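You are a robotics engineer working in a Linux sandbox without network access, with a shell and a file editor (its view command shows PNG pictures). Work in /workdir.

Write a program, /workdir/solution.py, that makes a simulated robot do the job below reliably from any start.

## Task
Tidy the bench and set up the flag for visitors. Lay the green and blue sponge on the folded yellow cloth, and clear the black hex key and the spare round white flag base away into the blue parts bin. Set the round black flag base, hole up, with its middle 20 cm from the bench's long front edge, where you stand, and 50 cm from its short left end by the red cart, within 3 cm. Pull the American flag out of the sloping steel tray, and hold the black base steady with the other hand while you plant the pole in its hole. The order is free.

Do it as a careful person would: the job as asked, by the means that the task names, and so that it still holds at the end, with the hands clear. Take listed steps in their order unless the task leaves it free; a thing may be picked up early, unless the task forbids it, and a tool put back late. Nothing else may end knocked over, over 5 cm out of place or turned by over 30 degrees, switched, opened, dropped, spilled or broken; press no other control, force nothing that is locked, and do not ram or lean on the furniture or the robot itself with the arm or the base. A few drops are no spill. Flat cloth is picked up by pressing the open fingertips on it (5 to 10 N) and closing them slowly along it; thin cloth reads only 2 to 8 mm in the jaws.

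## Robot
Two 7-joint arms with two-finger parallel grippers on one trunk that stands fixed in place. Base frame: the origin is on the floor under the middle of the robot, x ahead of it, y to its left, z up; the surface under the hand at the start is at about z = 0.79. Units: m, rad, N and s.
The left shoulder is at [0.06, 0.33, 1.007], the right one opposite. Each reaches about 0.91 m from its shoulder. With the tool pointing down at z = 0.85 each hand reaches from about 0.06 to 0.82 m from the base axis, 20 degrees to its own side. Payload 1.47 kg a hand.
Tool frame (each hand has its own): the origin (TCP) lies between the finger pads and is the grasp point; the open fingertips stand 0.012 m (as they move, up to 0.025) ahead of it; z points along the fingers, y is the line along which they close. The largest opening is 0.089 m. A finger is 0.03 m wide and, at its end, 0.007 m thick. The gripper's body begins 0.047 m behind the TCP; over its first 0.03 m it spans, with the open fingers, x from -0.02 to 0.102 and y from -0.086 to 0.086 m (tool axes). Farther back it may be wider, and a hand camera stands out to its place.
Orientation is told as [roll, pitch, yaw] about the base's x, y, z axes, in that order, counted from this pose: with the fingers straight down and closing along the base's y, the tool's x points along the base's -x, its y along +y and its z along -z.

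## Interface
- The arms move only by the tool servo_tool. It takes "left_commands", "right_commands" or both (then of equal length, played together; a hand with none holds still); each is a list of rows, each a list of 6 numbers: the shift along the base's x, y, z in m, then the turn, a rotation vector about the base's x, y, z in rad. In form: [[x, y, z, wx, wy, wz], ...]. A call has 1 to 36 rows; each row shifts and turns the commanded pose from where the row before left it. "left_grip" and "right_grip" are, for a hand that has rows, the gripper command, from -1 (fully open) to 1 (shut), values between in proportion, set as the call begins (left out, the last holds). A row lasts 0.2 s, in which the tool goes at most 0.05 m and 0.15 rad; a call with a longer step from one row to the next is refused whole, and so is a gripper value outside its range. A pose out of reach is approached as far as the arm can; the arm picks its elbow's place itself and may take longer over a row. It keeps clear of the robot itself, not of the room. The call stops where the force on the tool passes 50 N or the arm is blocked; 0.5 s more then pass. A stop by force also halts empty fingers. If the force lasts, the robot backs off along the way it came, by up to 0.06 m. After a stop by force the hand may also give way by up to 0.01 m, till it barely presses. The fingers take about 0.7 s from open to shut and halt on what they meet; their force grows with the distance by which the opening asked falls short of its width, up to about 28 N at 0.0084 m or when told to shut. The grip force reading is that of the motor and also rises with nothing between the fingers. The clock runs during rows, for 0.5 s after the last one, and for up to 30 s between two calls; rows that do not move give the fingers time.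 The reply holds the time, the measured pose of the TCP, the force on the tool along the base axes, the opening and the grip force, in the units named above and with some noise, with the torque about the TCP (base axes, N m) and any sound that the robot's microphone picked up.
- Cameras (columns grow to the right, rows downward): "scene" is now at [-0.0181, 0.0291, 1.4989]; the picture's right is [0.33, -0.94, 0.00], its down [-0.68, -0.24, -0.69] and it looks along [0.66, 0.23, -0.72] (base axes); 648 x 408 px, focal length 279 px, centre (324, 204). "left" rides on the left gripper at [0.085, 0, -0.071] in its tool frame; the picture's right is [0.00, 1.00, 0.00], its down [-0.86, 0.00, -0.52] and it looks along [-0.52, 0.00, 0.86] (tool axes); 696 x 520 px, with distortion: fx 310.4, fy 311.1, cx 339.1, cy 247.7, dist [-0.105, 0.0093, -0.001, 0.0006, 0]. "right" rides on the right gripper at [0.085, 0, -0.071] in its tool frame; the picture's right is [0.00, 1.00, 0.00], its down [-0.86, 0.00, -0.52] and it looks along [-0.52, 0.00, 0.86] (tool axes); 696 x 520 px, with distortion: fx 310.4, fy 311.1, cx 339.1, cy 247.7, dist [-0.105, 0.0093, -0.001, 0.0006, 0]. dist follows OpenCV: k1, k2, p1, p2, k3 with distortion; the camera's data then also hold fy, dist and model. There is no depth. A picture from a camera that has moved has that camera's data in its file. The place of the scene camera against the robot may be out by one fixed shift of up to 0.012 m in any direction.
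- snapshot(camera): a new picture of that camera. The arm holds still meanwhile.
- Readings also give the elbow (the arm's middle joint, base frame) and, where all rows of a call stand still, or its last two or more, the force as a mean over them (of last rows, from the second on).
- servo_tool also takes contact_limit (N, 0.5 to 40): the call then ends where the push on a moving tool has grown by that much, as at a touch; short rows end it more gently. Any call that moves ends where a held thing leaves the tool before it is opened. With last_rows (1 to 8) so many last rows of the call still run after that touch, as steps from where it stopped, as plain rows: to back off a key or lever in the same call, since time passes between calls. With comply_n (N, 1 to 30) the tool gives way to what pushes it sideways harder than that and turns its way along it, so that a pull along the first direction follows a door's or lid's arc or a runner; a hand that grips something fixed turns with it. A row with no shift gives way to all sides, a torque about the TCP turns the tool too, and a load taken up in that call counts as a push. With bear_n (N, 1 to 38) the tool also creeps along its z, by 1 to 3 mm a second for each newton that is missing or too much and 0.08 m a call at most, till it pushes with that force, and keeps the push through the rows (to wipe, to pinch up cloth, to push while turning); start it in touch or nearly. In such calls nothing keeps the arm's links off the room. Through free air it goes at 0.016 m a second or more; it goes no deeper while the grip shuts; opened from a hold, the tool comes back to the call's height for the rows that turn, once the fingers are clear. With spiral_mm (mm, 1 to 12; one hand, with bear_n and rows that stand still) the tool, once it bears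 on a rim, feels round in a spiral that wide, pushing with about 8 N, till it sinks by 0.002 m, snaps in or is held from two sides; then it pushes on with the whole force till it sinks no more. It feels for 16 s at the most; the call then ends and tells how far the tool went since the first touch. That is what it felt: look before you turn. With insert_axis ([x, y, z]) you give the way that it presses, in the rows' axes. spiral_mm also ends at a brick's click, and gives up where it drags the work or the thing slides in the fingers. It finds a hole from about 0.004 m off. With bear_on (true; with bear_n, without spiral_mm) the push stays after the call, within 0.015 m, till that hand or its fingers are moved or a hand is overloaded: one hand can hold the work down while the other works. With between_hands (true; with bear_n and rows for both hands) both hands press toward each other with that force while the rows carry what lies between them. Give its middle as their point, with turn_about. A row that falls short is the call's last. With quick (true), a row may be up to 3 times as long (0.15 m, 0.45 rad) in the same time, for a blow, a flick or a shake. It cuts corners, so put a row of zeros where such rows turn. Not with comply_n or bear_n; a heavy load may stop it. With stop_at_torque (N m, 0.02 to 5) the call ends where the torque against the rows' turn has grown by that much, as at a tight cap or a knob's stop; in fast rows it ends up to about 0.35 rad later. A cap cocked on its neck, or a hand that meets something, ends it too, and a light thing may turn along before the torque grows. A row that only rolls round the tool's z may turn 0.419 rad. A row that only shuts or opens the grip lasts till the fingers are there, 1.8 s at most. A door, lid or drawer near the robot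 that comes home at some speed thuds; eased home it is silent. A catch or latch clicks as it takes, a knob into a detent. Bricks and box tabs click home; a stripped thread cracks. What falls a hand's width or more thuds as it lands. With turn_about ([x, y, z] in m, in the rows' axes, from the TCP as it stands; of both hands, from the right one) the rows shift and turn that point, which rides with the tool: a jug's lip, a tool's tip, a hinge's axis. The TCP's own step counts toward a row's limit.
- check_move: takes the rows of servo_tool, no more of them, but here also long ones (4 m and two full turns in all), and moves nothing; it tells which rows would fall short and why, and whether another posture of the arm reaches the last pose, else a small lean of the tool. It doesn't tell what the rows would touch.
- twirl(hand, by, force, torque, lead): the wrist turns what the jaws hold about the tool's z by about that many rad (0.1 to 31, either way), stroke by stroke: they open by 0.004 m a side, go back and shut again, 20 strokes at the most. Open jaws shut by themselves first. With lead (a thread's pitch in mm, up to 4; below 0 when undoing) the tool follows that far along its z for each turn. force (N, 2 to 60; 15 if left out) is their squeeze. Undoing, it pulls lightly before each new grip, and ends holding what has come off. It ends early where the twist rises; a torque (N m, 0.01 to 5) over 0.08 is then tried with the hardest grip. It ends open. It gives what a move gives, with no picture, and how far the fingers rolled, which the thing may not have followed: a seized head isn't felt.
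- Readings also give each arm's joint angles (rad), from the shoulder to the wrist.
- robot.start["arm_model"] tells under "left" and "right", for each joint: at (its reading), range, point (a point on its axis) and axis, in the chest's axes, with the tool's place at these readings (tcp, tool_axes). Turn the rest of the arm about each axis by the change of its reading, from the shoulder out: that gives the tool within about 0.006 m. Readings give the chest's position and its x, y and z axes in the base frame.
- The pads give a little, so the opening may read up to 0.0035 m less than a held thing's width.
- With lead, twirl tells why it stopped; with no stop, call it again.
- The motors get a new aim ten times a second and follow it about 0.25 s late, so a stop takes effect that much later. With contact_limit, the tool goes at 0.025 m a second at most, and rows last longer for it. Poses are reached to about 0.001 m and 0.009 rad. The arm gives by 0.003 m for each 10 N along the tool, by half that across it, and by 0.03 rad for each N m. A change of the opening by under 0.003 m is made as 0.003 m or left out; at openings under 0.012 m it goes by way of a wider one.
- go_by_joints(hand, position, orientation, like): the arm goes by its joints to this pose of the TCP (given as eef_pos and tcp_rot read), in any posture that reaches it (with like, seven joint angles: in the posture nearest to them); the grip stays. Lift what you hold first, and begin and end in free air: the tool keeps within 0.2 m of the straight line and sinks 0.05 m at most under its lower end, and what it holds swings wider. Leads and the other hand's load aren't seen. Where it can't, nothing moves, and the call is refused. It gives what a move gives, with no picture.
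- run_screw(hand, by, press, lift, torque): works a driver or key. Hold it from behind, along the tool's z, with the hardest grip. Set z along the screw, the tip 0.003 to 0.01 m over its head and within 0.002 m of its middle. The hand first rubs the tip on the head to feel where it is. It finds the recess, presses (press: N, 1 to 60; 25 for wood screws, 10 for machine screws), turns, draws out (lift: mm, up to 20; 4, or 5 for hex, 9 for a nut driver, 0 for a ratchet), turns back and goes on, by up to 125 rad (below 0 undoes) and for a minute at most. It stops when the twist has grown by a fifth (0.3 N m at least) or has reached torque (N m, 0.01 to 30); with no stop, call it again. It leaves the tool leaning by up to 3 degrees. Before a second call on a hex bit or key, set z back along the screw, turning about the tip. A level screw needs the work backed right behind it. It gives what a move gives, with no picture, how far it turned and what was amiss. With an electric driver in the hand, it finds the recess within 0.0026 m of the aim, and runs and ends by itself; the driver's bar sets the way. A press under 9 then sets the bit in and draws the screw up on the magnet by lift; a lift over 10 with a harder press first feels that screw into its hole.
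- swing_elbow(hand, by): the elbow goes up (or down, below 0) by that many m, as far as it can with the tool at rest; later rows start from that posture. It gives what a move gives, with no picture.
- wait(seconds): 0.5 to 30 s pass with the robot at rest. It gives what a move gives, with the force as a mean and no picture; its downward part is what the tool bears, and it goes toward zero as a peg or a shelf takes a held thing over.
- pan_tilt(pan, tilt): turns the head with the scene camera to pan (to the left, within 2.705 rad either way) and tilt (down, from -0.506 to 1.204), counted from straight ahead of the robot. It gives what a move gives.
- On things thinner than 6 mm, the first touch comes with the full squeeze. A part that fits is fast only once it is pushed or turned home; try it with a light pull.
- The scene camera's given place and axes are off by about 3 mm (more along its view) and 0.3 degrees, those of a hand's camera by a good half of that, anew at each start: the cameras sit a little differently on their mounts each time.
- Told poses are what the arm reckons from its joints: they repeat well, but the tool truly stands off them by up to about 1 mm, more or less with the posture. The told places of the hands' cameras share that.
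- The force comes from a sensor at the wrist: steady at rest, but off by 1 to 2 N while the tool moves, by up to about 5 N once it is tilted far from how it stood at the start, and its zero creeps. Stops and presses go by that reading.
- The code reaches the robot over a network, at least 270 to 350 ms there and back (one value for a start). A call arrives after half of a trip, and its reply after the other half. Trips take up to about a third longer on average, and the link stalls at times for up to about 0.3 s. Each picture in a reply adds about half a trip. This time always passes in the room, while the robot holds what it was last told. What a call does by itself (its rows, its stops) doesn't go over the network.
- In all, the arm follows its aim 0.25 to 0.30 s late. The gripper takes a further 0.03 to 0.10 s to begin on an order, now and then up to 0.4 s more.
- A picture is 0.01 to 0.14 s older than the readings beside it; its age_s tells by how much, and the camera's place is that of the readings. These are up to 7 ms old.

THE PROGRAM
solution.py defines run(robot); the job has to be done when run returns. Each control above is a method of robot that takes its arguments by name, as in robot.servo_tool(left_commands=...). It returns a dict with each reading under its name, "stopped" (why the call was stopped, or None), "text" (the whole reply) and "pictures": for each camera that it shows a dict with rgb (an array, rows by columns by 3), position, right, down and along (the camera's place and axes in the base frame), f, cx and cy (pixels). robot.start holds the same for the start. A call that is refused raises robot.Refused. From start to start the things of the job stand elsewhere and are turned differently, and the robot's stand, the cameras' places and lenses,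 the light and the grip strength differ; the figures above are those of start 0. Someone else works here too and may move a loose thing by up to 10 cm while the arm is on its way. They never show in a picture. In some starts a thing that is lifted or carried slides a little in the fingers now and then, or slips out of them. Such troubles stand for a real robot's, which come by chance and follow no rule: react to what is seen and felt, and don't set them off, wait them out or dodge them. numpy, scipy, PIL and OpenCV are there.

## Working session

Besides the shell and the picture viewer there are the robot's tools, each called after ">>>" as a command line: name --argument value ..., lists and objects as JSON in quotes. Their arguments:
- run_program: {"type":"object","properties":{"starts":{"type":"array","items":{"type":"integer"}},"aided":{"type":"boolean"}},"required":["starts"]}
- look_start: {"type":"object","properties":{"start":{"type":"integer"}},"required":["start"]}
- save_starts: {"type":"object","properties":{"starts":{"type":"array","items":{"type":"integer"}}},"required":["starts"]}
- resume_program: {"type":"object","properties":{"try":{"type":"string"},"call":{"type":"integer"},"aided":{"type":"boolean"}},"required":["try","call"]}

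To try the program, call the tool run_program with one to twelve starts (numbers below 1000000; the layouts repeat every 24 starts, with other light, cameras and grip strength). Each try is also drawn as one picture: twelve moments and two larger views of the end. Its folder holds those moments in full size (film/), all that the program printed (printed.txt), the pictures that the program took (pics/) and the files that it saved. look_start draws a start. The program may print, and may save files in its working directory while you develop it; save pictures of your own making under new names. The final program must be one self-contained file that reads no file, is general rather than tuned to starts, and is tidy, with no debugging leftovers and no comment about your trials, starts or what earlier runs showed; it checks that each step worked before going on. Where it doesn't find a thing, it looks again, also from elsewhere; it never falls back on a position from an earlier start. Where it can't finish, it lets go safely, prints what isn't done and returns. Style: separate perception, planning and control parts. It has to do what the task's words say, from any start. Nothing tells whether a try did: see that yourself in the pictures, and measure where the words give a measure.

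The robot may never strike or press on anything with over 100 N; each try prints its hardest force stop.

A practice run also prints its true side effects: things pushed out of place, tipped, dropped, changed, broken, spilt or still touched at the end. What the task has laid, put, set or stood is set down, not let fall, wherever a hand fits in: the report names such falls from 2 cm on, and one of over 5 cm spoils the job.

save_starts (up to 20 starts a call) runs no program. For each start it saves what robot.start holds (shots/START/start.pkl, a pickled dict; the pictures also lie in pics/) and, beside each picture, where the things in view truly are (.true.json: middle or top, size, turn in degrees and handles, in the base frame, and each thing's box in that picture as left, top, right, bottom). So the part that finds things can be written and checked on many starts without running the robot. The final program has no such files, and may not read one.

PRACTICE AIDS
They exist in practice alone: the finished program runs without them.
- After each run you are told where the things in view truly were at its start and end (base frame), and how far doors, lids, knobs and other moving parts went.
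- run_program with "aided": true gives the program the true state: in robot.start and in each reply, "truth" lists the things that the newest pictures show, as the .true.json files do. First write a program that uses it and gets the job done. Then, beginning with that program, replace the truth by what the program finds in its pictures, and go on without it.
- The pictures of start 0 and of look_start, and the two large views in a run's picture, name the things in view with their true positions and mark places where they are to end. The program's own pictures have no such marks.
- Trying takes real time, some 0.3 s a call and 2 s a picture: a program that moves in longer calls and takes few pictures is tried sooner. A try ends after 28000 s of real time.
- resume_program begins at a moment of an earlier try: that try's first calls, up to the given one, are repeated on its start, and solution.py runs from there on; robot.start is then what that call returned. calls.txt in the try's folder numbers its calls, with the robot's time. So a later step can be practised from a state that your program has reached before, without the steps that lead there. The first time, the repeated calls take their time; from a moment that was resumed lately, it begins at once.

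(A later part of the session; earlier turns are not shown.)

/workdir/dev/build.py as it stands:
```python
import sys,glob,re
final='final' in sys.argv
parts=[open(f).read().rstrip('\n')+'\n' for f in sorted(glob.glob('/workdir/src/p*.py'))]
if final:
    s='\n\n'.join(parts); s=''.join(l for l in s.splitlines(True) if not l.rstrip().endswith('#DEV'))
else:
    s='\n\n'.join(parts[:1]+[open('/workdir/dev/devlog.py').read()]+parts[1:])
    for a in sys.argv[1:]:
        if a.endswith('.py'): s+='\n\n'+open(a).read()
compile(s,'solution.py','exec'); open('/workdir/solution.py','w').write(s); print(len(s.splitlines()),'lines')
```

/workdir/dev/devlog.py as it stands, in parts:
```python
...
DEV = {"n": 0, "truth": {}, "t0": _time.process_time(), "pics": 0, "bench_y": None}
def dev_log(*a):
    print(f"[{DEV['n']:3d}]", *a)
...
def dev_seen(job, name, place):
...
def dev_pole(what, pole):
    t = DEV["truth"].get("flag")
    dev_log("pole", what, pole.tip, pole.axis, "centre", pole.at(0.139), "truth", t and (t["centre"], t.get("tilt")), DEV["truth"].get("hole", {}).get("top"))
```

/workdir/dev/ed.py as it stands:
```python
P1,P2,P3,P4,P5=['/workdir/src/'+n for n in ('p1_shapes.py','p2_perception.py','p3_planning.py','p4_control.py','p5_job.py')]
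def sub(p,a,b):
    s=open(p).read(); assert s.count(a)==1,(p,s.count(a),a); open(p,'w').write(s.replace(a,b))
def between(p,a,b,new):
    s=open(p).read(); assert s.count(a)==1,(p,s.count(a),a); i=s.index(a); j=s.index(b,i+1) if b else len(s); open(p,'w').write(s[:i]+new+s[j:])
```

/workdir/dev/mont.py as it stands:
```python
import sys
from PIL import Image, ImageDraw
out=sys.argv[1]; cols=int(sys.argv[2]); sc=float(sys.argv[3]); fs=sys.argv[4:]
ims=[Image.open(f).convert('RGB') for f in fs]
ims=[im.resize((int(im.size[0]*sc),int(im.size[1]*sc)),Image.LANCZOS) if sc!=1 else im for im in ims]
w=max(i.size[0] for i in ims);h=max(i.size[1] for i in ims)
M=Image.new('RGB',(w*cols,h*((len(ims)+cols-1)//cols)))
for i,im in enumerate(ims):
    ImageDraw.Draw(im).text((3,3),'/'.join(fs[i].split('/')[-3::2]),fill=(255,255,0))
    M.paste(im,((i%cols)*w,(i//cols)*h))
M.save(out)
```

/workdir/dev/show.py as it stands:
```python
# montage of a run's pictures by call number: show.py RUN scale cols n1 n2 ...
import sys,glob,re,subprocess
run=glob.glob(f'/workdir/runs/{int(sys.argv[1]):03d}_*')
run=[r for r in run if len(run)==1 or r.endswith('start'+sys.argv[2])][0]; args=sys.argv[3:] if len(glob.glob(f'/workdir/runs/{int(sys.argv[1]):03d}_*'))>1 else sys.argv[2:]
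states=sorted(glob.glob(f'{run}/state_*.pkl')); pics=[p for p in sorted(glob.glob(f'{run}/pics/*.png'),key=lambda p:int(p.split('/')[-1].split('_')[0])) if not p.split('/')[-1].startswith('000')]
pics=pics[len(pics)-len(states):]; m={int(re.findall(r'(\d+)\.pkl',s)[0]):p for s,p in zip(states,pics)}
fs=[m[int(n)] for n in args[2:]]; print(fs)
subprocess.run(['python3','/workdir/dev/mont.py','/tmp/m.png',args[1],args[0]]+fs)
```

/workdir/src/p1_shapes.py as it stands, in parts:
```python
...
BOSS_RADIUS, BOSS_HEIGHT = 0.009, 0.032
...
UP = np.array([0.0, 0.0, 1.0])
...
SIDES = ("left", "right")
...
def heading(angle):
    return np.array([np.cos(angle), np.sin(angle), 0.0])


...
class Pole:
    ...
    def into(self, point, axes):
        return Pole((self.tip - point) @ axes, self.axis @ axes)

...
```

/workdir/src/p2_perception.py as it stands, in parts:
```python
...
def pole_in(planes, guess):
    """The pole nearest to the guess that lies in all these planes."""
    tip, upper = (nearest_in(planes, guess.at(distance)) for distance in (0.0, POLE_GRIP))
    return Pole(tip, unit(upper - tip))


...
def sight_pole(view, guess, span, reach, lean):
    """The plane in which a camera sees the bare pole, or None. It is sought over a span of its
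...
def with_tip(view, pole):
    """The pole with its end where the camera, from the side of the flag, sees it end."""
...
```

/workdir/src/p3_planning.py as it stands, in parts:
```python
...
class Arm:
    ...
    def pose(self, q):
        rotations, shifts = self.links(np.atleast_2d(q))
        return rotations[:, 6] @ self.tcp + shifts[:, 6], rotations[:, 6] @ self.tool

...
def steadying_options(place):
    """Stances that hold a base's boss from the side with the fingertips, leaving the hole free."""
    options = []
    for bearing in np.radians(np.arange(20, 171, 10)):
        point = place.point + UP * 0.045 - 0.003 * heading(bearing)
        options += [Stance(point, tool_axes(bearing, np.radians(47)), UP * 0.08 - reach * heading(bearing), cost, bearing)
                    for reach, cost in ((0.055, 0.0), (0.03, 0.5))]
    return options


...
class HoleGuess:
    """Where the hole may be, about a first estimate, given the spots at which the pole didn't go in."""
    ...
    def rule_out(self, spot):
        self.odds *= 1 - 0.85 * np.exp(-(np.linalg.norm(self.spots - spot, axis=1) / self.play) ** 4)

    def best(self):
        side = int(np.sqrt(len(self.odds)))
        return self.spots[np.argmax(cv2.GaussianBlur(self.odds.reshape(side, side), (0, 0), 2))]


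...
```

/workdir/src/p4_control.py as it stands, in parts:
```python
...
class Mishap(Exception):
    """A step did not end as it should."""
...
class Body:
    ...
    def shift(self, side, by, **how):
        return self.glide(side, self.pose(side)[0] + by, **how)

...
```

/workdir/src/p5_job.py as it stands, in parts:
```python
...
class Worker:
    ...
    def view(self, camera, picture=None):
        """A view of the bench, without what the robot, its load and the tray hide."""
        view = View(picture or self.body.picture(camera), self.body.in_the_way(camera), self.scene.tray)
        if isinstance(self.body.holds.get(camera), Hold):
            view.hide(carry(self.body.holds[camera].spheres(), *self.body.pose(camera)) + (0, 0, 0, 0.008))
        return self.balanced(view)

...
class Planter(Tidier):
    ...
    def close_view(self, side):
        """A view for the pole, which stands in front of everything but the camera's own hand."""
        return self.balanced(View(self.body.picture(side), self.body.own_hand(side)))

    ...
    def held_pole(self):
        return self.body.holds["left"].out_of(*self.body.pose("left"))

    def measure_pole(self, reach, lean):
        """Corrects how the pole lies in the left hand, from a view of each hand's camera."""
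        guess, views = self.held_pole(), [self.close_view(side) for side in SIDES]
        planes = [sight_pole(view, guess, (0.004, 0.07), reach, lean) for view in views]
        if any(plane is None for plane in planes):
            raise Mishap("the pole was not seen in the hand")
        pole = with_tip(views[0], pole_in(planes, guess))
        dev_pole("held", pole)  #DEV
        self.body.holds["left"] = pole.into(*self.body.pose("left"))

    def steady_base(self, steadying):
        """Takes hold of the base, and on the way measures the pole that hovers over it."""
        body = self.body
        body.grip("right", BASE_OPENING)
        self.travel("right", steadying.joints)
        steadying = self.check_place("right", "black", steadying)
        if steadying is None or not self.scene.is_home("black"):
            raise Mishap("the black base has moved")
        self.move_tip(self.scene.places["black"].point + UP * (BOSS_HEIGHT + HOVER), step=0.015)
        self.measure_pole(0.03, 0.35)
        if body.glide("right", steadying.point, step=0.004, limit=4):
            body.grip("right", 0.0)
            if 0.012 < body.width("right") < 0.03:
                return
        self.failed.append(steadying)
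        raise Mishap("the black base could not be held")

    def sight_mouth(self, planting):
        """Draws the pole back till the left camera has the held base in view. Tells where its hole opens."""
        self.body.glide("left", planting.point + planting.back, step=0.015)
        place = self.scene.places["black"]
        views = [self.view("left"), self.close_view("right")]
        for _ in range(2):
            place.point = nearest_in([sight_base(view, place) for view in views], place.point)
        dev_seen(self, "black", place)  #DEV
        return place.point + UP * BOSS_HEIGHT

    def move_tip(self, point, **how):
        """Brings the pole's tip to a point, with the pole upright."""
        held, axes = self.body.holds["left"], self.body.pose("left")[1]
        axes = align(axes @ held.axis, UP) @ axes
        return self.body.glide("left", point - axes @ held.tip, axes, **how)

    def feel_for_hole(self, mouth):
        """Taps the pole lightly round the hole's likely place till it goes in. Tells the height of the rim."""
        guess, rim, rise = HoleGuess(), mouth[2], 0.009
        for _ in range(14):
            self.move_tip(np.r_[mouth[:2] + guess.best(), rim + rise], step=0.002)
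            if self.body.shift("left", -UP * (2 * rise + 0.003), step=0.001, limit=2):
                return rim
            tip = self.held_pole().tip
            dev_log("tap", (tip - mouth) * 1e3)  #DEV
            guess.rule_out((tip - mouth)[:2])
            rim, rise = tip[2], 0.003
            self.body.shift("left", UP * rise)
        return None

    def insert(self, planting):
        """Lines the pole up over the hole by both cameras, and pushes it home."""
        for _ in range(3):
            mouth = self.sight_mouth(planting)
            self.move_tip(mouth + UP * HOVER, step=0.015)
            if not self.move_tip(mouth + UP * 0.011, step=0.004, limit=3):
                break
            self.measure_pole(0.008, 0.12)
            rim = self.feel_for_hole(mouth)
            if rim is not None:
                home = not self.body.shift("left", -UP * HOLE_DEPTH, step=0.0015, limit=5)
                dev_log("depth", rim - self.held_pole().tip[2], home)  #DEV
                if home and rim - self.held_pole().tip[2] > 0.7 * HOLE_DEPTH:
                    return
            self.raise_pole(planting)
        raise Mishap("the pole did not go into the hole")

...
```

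```bash
cd /workdir; sed -n '22,400p' runs/017_start0/printed.txt | sed 's/STOP stopped in.*/STOP/' | grep -vE "go_by|servo . +p" | cut -c1-210
```

```text
[  9] pole line rival 0.0005 0.0667 0.67 seen 0.1 off -0.0 slope 0.007
[ 10]    servo l {'contact_limit': 3} p [0.769  0.2756 1.0506] w 0.0335 gf 0.1 F [0.1 0.3 0.9] t 248.0 cpu 4  
[ 11]    servo l {'left_grip': 1.0} p [0.7689 0.2758 1.0507] w 0.0047 gf 25.9 F [0.2 0.4 0.7] t 250.1 cpu 4  
[ 12]    servo l {'contact_limit': 12} p [0.7689 0.2901 1.109 ] w 0.0047 gf 26.2 F [0.3 0.3 0.5] t 253.9 cpu 4  
[ 13] PLAN steady right  cost 0.34 [0.5076 0.0291 0.835 ] z [-0.25  0.69 -0.68] x [ 0.23 -0.64 -0.73] back [ 0.0188 -0.0517  0.08  ] q [0.26 0.39 0.04 1.84 0.9  1.17 1.04]
[ 13] PLAN plant left  cost 0.69 [0.499  0.034  0.9044] z [ 0.73 -0.13 -0.67] x [-0.66  0.13 -0.74] back [-0.0837  0.0148  0.085 ] q [ 0.59 -0.4   0.15  2.62 -1.13  0.4  -1.63]
[ 16]    servo r {'right_grip': -0.03} p [ 0.3299 -0.5702  1.1567] w 0.046 gf 0.1 F [ 0.3  0.1 -0.1] t 268.4 cpu 6  
[ 19]    snap right
[ 19] seen black [0.5074 0.0314 0.79  ] yaw 0 q 0.92 None err [1.4 1.4] tyaw -15.0 tilt 0
[ 21]    snap left
[ 22]    snap right
[ 22] pole line rival 0.0003 0.0409 0.62 seen 0.066 off -0.0009 slope -0.01
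[ 22] pole line rival 0.0 0.0459 0.7 seen 0.066 off -0.0034 slope 0.01
[ 22] pole held [0.5129 0.0307 0.8773] [-0.0118 -0.0103  0.9999] centre [0.5112 0.0293 1.0163] truth ([0.508, 0.032, 1.02], 1) [0.506, 0.03, 0.797]
[ 23]    servo r {'contact_limit': 4} p [0.509  0.0279 0.8346] w 0.046 gf 0.0 F [ 0.8 -0.2 -0.6] t 283.1 cpu 7  
[ 24]    servo r {'right_grip': 1.0} p [0.5093 0.0274 0.836 ] w 0.0164 gf 28.1 F [ 0.9 -0.1  1.8] t 285.1 cpu 7  
[ 26]    snap left
[ 27]    snap right
[ 27] base line -0.0058 peak 1.7
[ 27] base line -0.0012 peak 1.89
[ 27] base line -0.001 peak 2.25
[ 27] base line 0.0001 peak 1.74
[ 27] seen black [0.5113 0.0236 0.79  ] yaw 0 q 0.92 None err [ 2.3 -2.4] tyaw 13.0 tilt 0
[ 29]    servo l {'contact_limit': 3} p [0.5003 0.0282 0.9447] w 0.0047 gf 25.8 F [0.  0.1 0.8] t 293.7 cpu 7  
[ 30]    snap left
[ 31]    snap right
[ 31] pole line rival 0.0 0.041 0.62 seen 0.066 off 0.0005 slope -0.009
[ 31] pole line rival 0.0 0.0228 0.62 seen 0.037 off -0.0007 slope -0.003
[ 31] pole held [0.5115 0.0242 0.8446] [ 0.0114 -0.0077  0.9999] centre [0.5131 0.0231 0.9836] truth ([0.509, 0.027, 0.976], 0) [0.509, 0.026, 0.797]
[ 33]    servo l {'contact_limit': 2} p [0.4991 0.0283 0.9205] w 0.0047 gf 25.8 F [-0.3  0.7  0.5] t 300.1 cpu 7 STOP
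[ 33] tap [ 0.0954  0.2595 -1.4695]
[ 36]    servo l {'contact_limit': 2} p [0.4987 0.0278 0.9144] w 0.0047 gf 25.8 F [-0.1  0.7  0.6] t 305.0 cpu 7  
[ 37]    servo l {'contact_limit': 5} p [0.4989 0.0279 0.9055] w 0.0047 gf 26.3 F [0.2 0.7 1.5] t 307.6 cpu 7 STOP
[ 37] depth 0.014975477952058114 True
[ 40]    snap left
[ 41]    snap right
[ 41] base line -0.0001 peak 2.21
[ 41] base line 0.0002 peak 1.76
[ 41] base line -0.0 peak 2.28
[ 41] base line -0.0 peak 1.76
[ 41] seen black [0.5112 0.0235 0.79  ] yaw 0 q 0.92 None err [ 2.2 -2.5] tyaw 13.0 tilt 0
[ 43]    servo l {'contact_limit': 3} p [0.4979 0.0278 0.9325] w 0.0047 gf 26.2 F [-0.3 -0.1  0.5] t 320.6 cpu 7  
[ 44]    snap left
[ 45]    snap right
[ 45] pole line rival 0.0 0.038 0.58 seen 0.066 off 0.0003 slope 0.0
[ 45] pole line rival 0.0 0.0233 0.63 seen 0.037 off 0.0003 slope 0.004
[ 45] pole held [0.5097 0.0236 0.8487] [-0.0028 -0.0028  1.    ] centre [0.5093 0.0232 0.9877] truth ([0.506, 0.026, 0.964], 1) [0.509, 0.026, 0.797]
[ 47]    servo l {'contact_limit': 2} p [0.4995 0.0282 0.9056] w 0.0047 gf 26.0 F [0.  0.4 1.3] t 327.4 cpu 7 STOP
[ 47] tap [-0.3508  0.2845 -0.2319]
[ 50]    servo l {'contact_limit': 2} p [0.5003 0.0277 0.9056] w 0.0047 gf 25.4 F [-0.4  1.2  1.2] t 331.2 cpu 7 STOP
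[ 50] tap [ 0.5643 -0.5289 -0.1991]
[ 53]    servo l {'contact_limit': 2} p [0.5001 0.0279 0.9056] w 0.0047 gf 26.4 F [0.  0.3 1.1] t 335.1 cpu 7 STOP
[ 53] tap [ 0.3483 -0.4338 -0.1953]
[ 56]    servo l {'contact_limit': 2} p [0.5    0.0278 0.9054] w 0.0047 gf 25.8 F [-0.3  0.2  0.8] t 339.0 cpu 8 STOP
[ 56] tap [ 0.6728  0.4347 -0.3866]
[ 59]    servo l {'contact_limit': 2} p [0.4995 0.0276 0.9056] w 0.0047 gf 26.5 F [0.5 0.3 0.8] t 342.9 cpu 8 STOP
[ 59] tap [-0.3042 -0.0413 -0.2396]
[ 62]    servo l {'contact_limit': 2} p [0.499  0.0267 0.9056] w 0.0047 gf 26.5 F [0.8 0.6 1.1] t 346.8 cpu 8 STOP
[ 62] tap [-0.7787 -0.8135 -0.2423]
[ 65]    servo l {'contact_limit': 2} p [0.4992 0.0287 0.9055] w 0.0047 gf 26.0 F [0.  0.4 0.8] t 351.0 cpu 8 STOP
[ 65] tap [-0.1226  0.4019 -0.2376]
[ 68]    servo l {'contact_limit': 2} p [0.4999 0.0295 0.9058] w 0.0047 gf 26.1 F [ 0.3 -0.7  0.9] t 355.1 cpu 8 STOP
[ 68] tap [0.1098 0.9745 0.0108]
[ 71]    servo l {'contact_limit': 2} p [0.4983 0.0283 0.9056] w 0.0047 gf 25.6 F [ 0.1 -0.1  0.9] t 359.2 cpu 8 STOP
[ 71] tap [-1.026   0.4963 -0.165 ]
[ 74]    servo l {'contact_limit': 2} p [0.4992 0.027  0.9055] w 0.0047 gf 25.9 F [0.  1.  1.1] t 363.4 cpu 8 STOP
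[ 74] tap [-0.0958 -0.6358 -0.2692]
[ 77]    servo l {'contact_limit': 2} p [0.5001 0.0282 0.9057] w 0.0047 gf 25.7 F [0.1 0.7 1. ] t 367.3 cpu 8 STOP
[ 77] tap [ 0.1604 -0.1929 -0.1173]
[ 80]    servo l {'contact_limit': 2} p [0.5003 0.0272 0.9054] w 0.0047 gf 26.3 F [-1.1  0.3  1.9] t 371.3 cpu 8 STOP
[ 80] tap [ 1.0218 -0.3318 -0.3717]
[ 83]    servo l {'contact_limit': 2} p [0.4996 0.0261 0.9056] w 0.0047 gf 26.0 F [0.6 1.5 0.9] t 376.7 cpu 8 STOP
[ 83] tap [ 0.3351 -1.8341 -0.1495]
[ 86]    servo l {'contact_limit': 2} p [0.4982 0.0271 0.9056] w 0.0047 gf 25.9 F [1.  1.  1.1] t 380.9 cpu 8 STOP
[ 86] tap [-1.1844 -1.0682 -0.1537]
[ 90]    snap left
[ 91]    snap right
[ 91] base line -0.0015 peak 1.94
[ 91] base line 0.0009 peak 1.73
[ 91] base line 0.0 peak 2.1
[ 91] base line -0.0001 peak 1.74
[ 91] seen black [0.5109 0.0221 0.79  ] yaw 0 q 0.92 None err [ 2.9 -2.9] tyaw 13.0 tilt 0
[ 93]    servo l {'contact_limit': 3} p [0.4993 0.0269 0.9294] w 0.0047 gf 26.0 F [-0.4  0.4  1.2] t 394.8 cpu 8 STOP
[ 95]    servo r {'right_grip': -0.03} p [0.5087 0.0257 0.8361] w 0.0463 gf 0.1 F [ 0.8  0.  -0.8] t 399.9 cpu 8  
With the flag: the pole did not go into the hole.
[ 97] PLAN steady right  cost 0.42 [0.5094 0.0195 0.835 ] z [ 0.37  0.63 -0.68] x [-0.34 -0.59 -0.73] back [-0.0275 -0.0476  0.08  ] q [ 0.97 -0.   -0.36  2.39  1.63  0.31  1.2 ]
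[ 97] PLAN plant left  cost 1.45 [0.5066 0.0337 0.8808] z [ 0.37 -0.64 -0.67] x [-0.35  0.57 -0.74] back [-0.0425  0.0736  0.085 ] q [ 0.49 -0.31 -0.07  2.58  1.27  0.46  1.44]
[101]    servo r {'right_grip': -0.03} p [ 0.3302 -0.5701  1.1568] w 0.0463 gf 0.1 F [0.7 0.5 0.2] t 419.2 cpu 10  
[104]    snap right
[104] seen black [0.5086 0.0236 0.79  ] yaw 0 q 0.87 None err [ 0.6 -0.4] tyaw 13.0 tilt 0
[106]    snap left
[107]    snap right
[107] pole line rival 0.0061 0.0316 0.53 seen 0.059 off 0.0003 slope 0.005
[107] pole line rival 0.0019 0.0337 0.51 seen 0.066 off -0.0003 slope -0.001
[107] pole held [0.5093 0.0239 0.8569] [0.0038 0.0065 1.    ] centre [0.5099 0.0248 0.9959] truth ([0.51, 0.029, 0.998], 1) [0.508, 0.024, 0.797]
[108]    servo r {'contact_limit': 4} p [0.5068 0.0214 0.8354] w 0.0463 gf 0.1 F [ 1.3 -0.2 -0.1] t 434.1 cpu 10  
[109]    servo r {'right_grip': 1.0} p [0.5068 0.0211 0.8353] w 0.0221 gf 28.2 F [ 1.2 -0.4 -0.2] t 436.9 cpu 10  
[111]    snap left
[112]    snap right
[112] base line -0.0013 peak 2.19
[112] base line 0.0001 peak 2.12
[112] base line 0.0001 peak 2.32
[112] base line -0.0 peak 2.14
[112] seen black [0.5078 0.0225 0.79  ] yaw 0 q 0.87 None err [-0.2 -2.5] tyaw 13.0 tilt 0
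[114]    servo l {'contact_limit': 3} p [0.5027 0.0329 0.9422] w 0.0047 gf 26.5 F [0.5 0.5 0.1] t 445.4 cpu 10  
[115]    snap left
[116]    snap right
[116] pole line rival 0.0026 0.0461 0.7 seen 0.066 off -0.0002 slope 0.002
[116] pole line rival 0.0 0.0246 0.64 seen 0.039 off -0.0002 slope 0.003
[116] pole held [0.5075 0.0214 0.8372] [-0.0006  0.0012  1.    ] centre [0.5074 0.0216 0.9762] truth ([0.507, 0.026, 0.974], 1) [0.508, 0.025, 0.797]
[118]    servo l {'contact_limit': 2} p [0.5024 0.0341 0.9292] w 0.0047 gf 26.2 F [0.1 0.3 0. ] t 450.9 cpu 11 STOP
[118] tap [-0.6102  0.0821  2.1565]
[121]    servo l {'contact_limit': 2} p [0.504  0.0337 0.9296] w 0.0047 gf 26.1 F [0.5 0.4 0.6] t 454.8 cpu 11 STOP
[121] tap [ 1.0967 -0.4987  2.5814]
[124]    servo l {'contact_limit': 2} p [0.5031 0.0344 0.9234] w 0.0047 gf 26.4 F [0.3 0.6 0.2] t 459.7 cpu 11  
[125]    servo l {'contact_limit': 5} p [0.5038 0.0343 0.9055] w 0.0047 gf 25.9 F [0.4 0.4 1.1] t 463.7 cpu 11 STOP
[125] depth 0.024123707736963707 True
[126]    servo l {'left_grip': 0.24} p [0.5038 0.0343 0.9055] w 0.0341 gf 0.1 F [0.3 0.6 0.4] t 465.5 cpu 11  
[128]    servo r {'right_grip': -0.03} p [0.5065 0.0221 0.8356] w 0.0455 gf 0.1 F [ 1.2 -0.3 -0.2] t 470.1 cpu 11  
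[131]    snap left
[131] pole line rival 0.0011 0.0498 0.59 seen 0.085 off 0.0027 slope 0.04
[132]    snap right
[132] pole line rival 0.0 0.0542 0.64 seen 0.085 off -0.0013 slope -0.015
```

View /workdir/runs/017_start0/film.png

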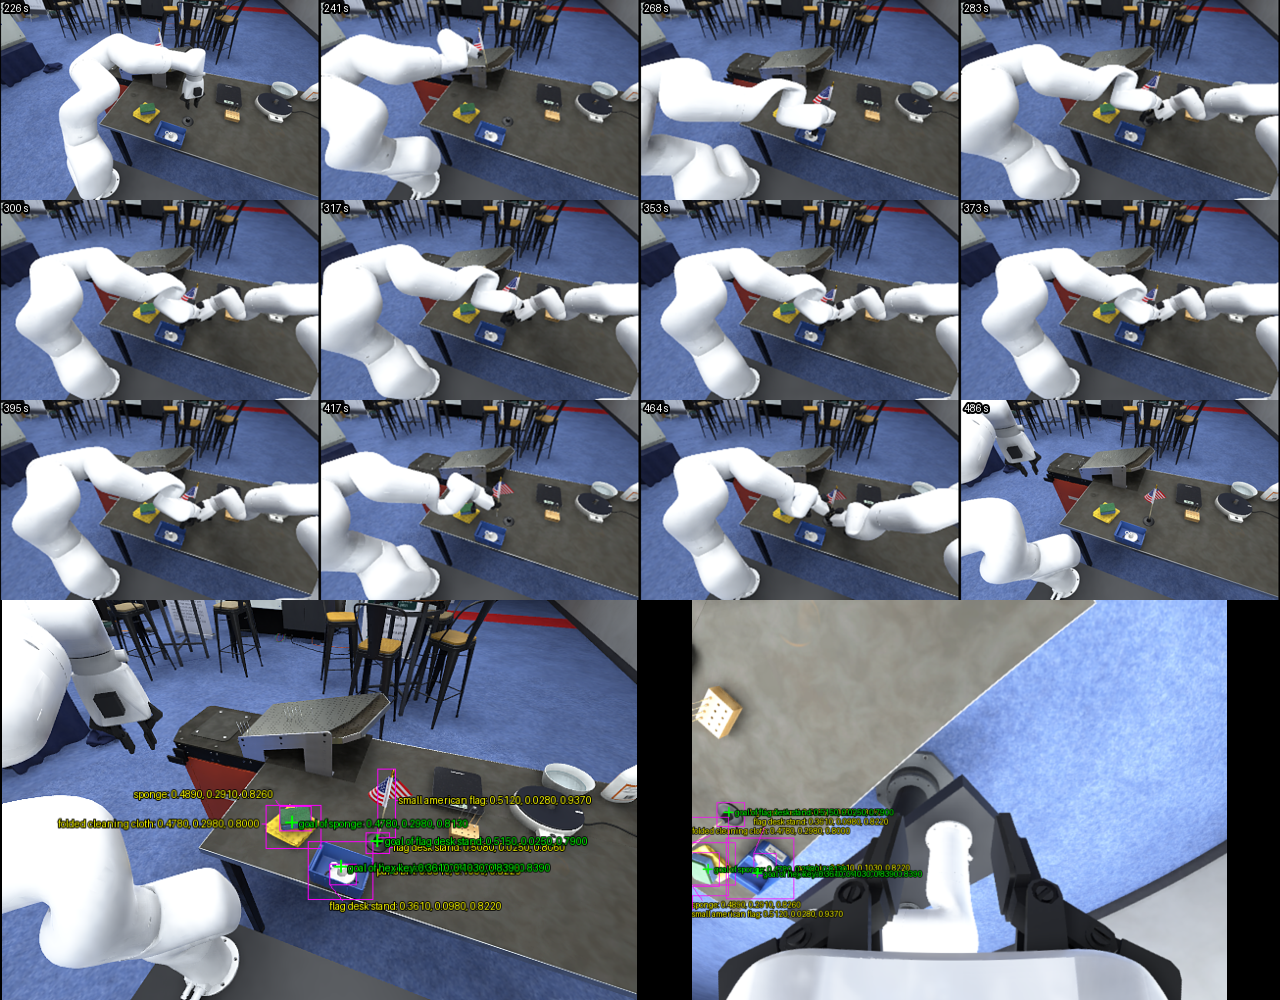

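```bash
cd /workdir; python3 dev/show.py 17 1 2 26 27 30 31 115 116
```

```text
['/workdir/runs/017_start0/pics/153_left.png', '/workdir/runs/017_start0/pics/154_right.png', '/workdir/runs/017_start0/pics/157_left.png', '/workdir/runs/017_start0/pics/158_right.png', '/workdir/runs/017_start0/pics/251_left.png', '/workdir/runs/017_start0/pics/252_right.png']
```

View /tmp/m.png

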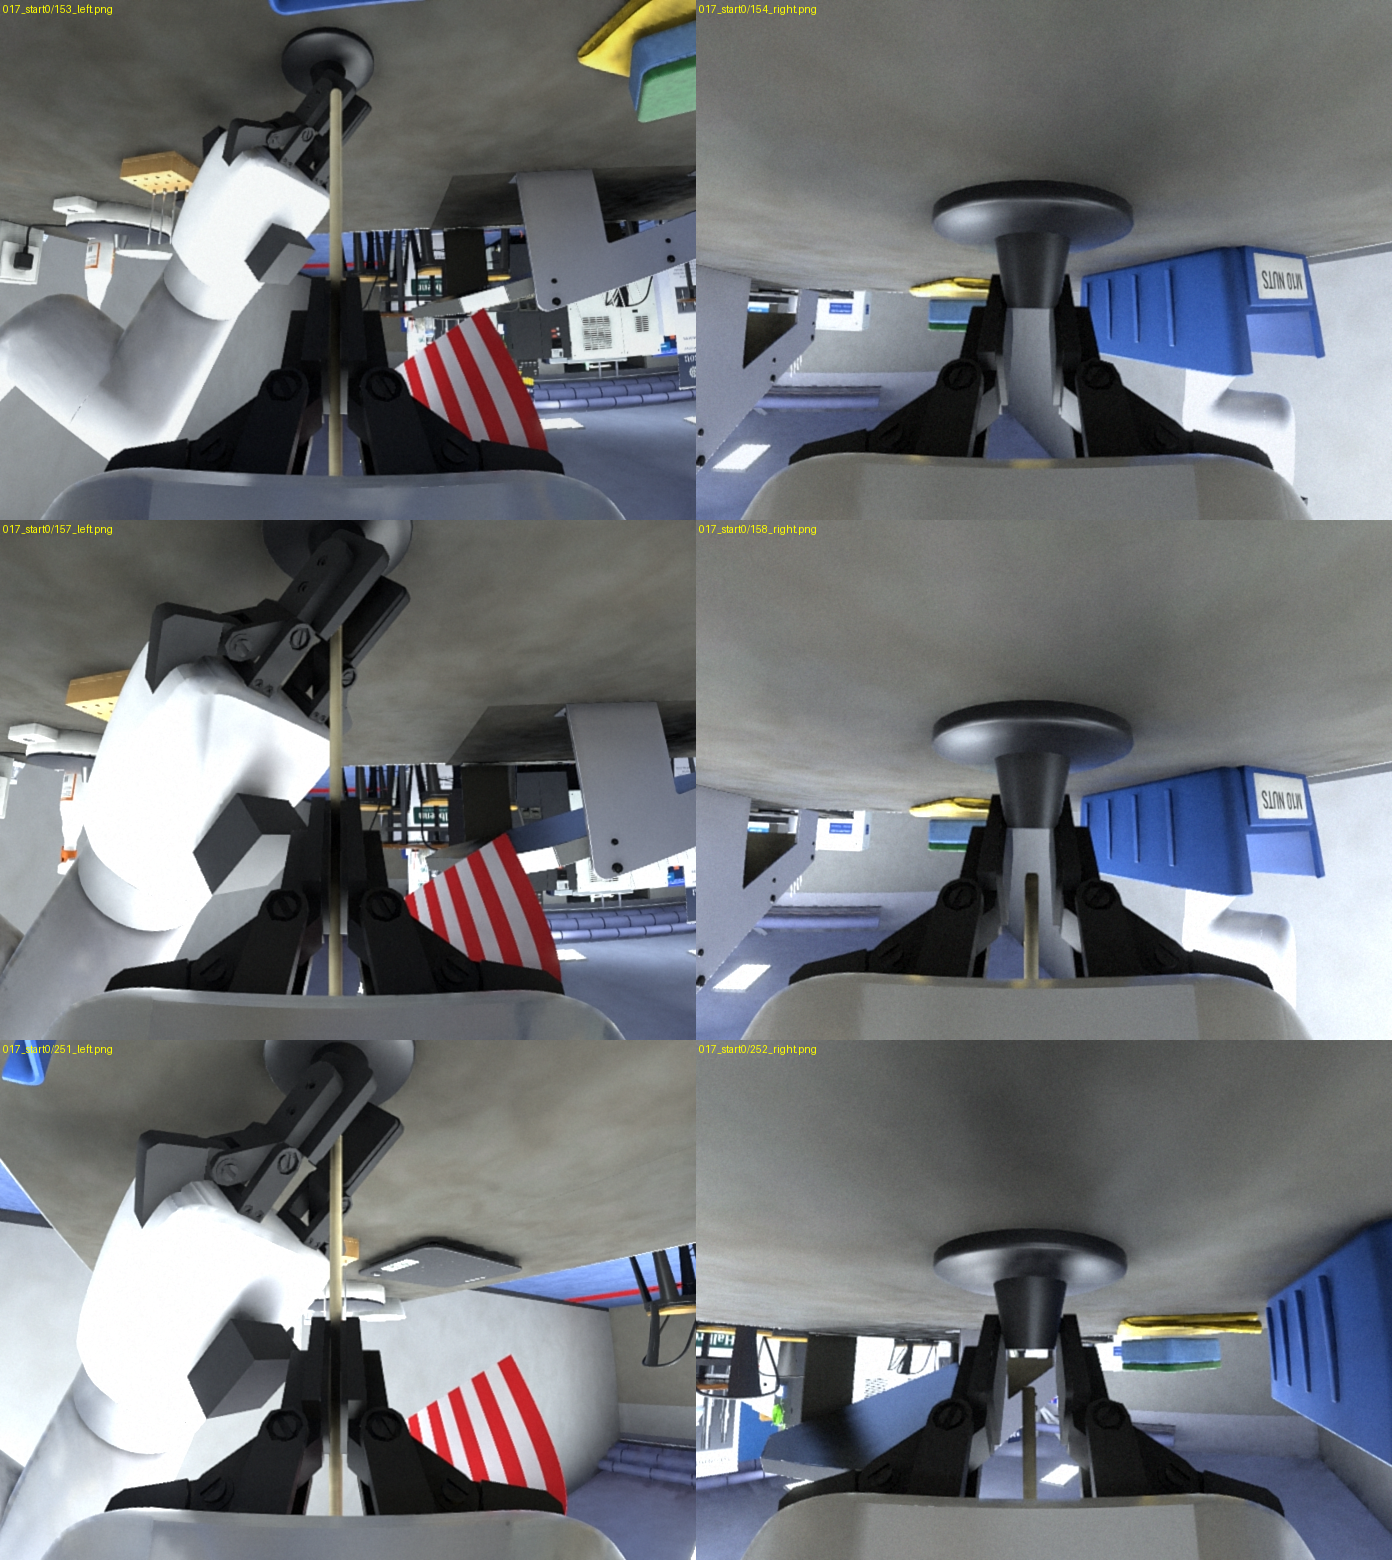

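```bash
cd /workdir; python3 - <<'E'
import sys; sys.path.insert(0,'dev')
from ed import *
sub(P3,"place.point + UP * 0.045 - 0.003 * heading(bearing)","place.point + UP * 0.047 - 0.003 * heading(bearing)")
between(P5,"    def measure_pole(self, reach, lean):","    def steady_base",'''    def note_pole(self, pole):
        dev_pole("held", pole)  #DEV
        self.body.holds["left"] = pole.into(*self.body.pose("left"))

    def measure_pole(self, reach, lean):
        """Corrects how the pole lies in the left hand, from a view of each hand's camera."""
        guess = self.held_pole()
        planes = [sight_pole(self.close_view(side), guess, (0.004, 0.07), reach, lean) for side in SIDES]
        if any(plane is None for plane in planes):
            raise Mishap("the pole was not seen in the hand")
        self.note_pole(pole_in(planes, guess))

''')
sub(P5,'''        """Draws the pole back till the left camera has the held base in view. Tells where its hole opens."""
''','''        """Draws the pole back till the left camera has its tip and the base in view. Tells where the hole opens."""
''')
sub(P5,'''        dev_seen(self, "black", place)  #DEV
        return place.point + UP * BOSS_HEIGHT
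''','''        dev_seen(self, "black", place)  #DEV
        self.note_pole(with_tip(views[0], self.held_pole()))
        return place.point + UP * BOSS_HEIGHT
''')
between(P5,"    def feel_for_hole(self, mouth):","    def insert",'''    def feel_for_hole(self, mouth):
        """Taps the pole lightly round the hole's likely place till it goes in. Tells the height of the rim."""
        guess, rim, doubt = HoleGuess(), mouth[2], 0.008
        for _ in range(12):
            self.move_tip(np.r_[mouth[:2] + guess.best(), rim + doubt], step=0.002)
            self.body.shift("left", -UP * (2 * doubt + 0.003), step=0.001, limit=2)
            tip = self.held_pole().tip
            dev_log("tap", (tip - mouth) * 1e3)  #DEV
            if tip[2] < rim - doubt:
                return rim
            guess.rule_out((tip - mouth)[:2])
            rim, doubt = tip[2], 0.003
            self.body.shift("left", UP * doubt)
        return None

''')
E
python3 dev/build.py
```

```text
1990 lines
```

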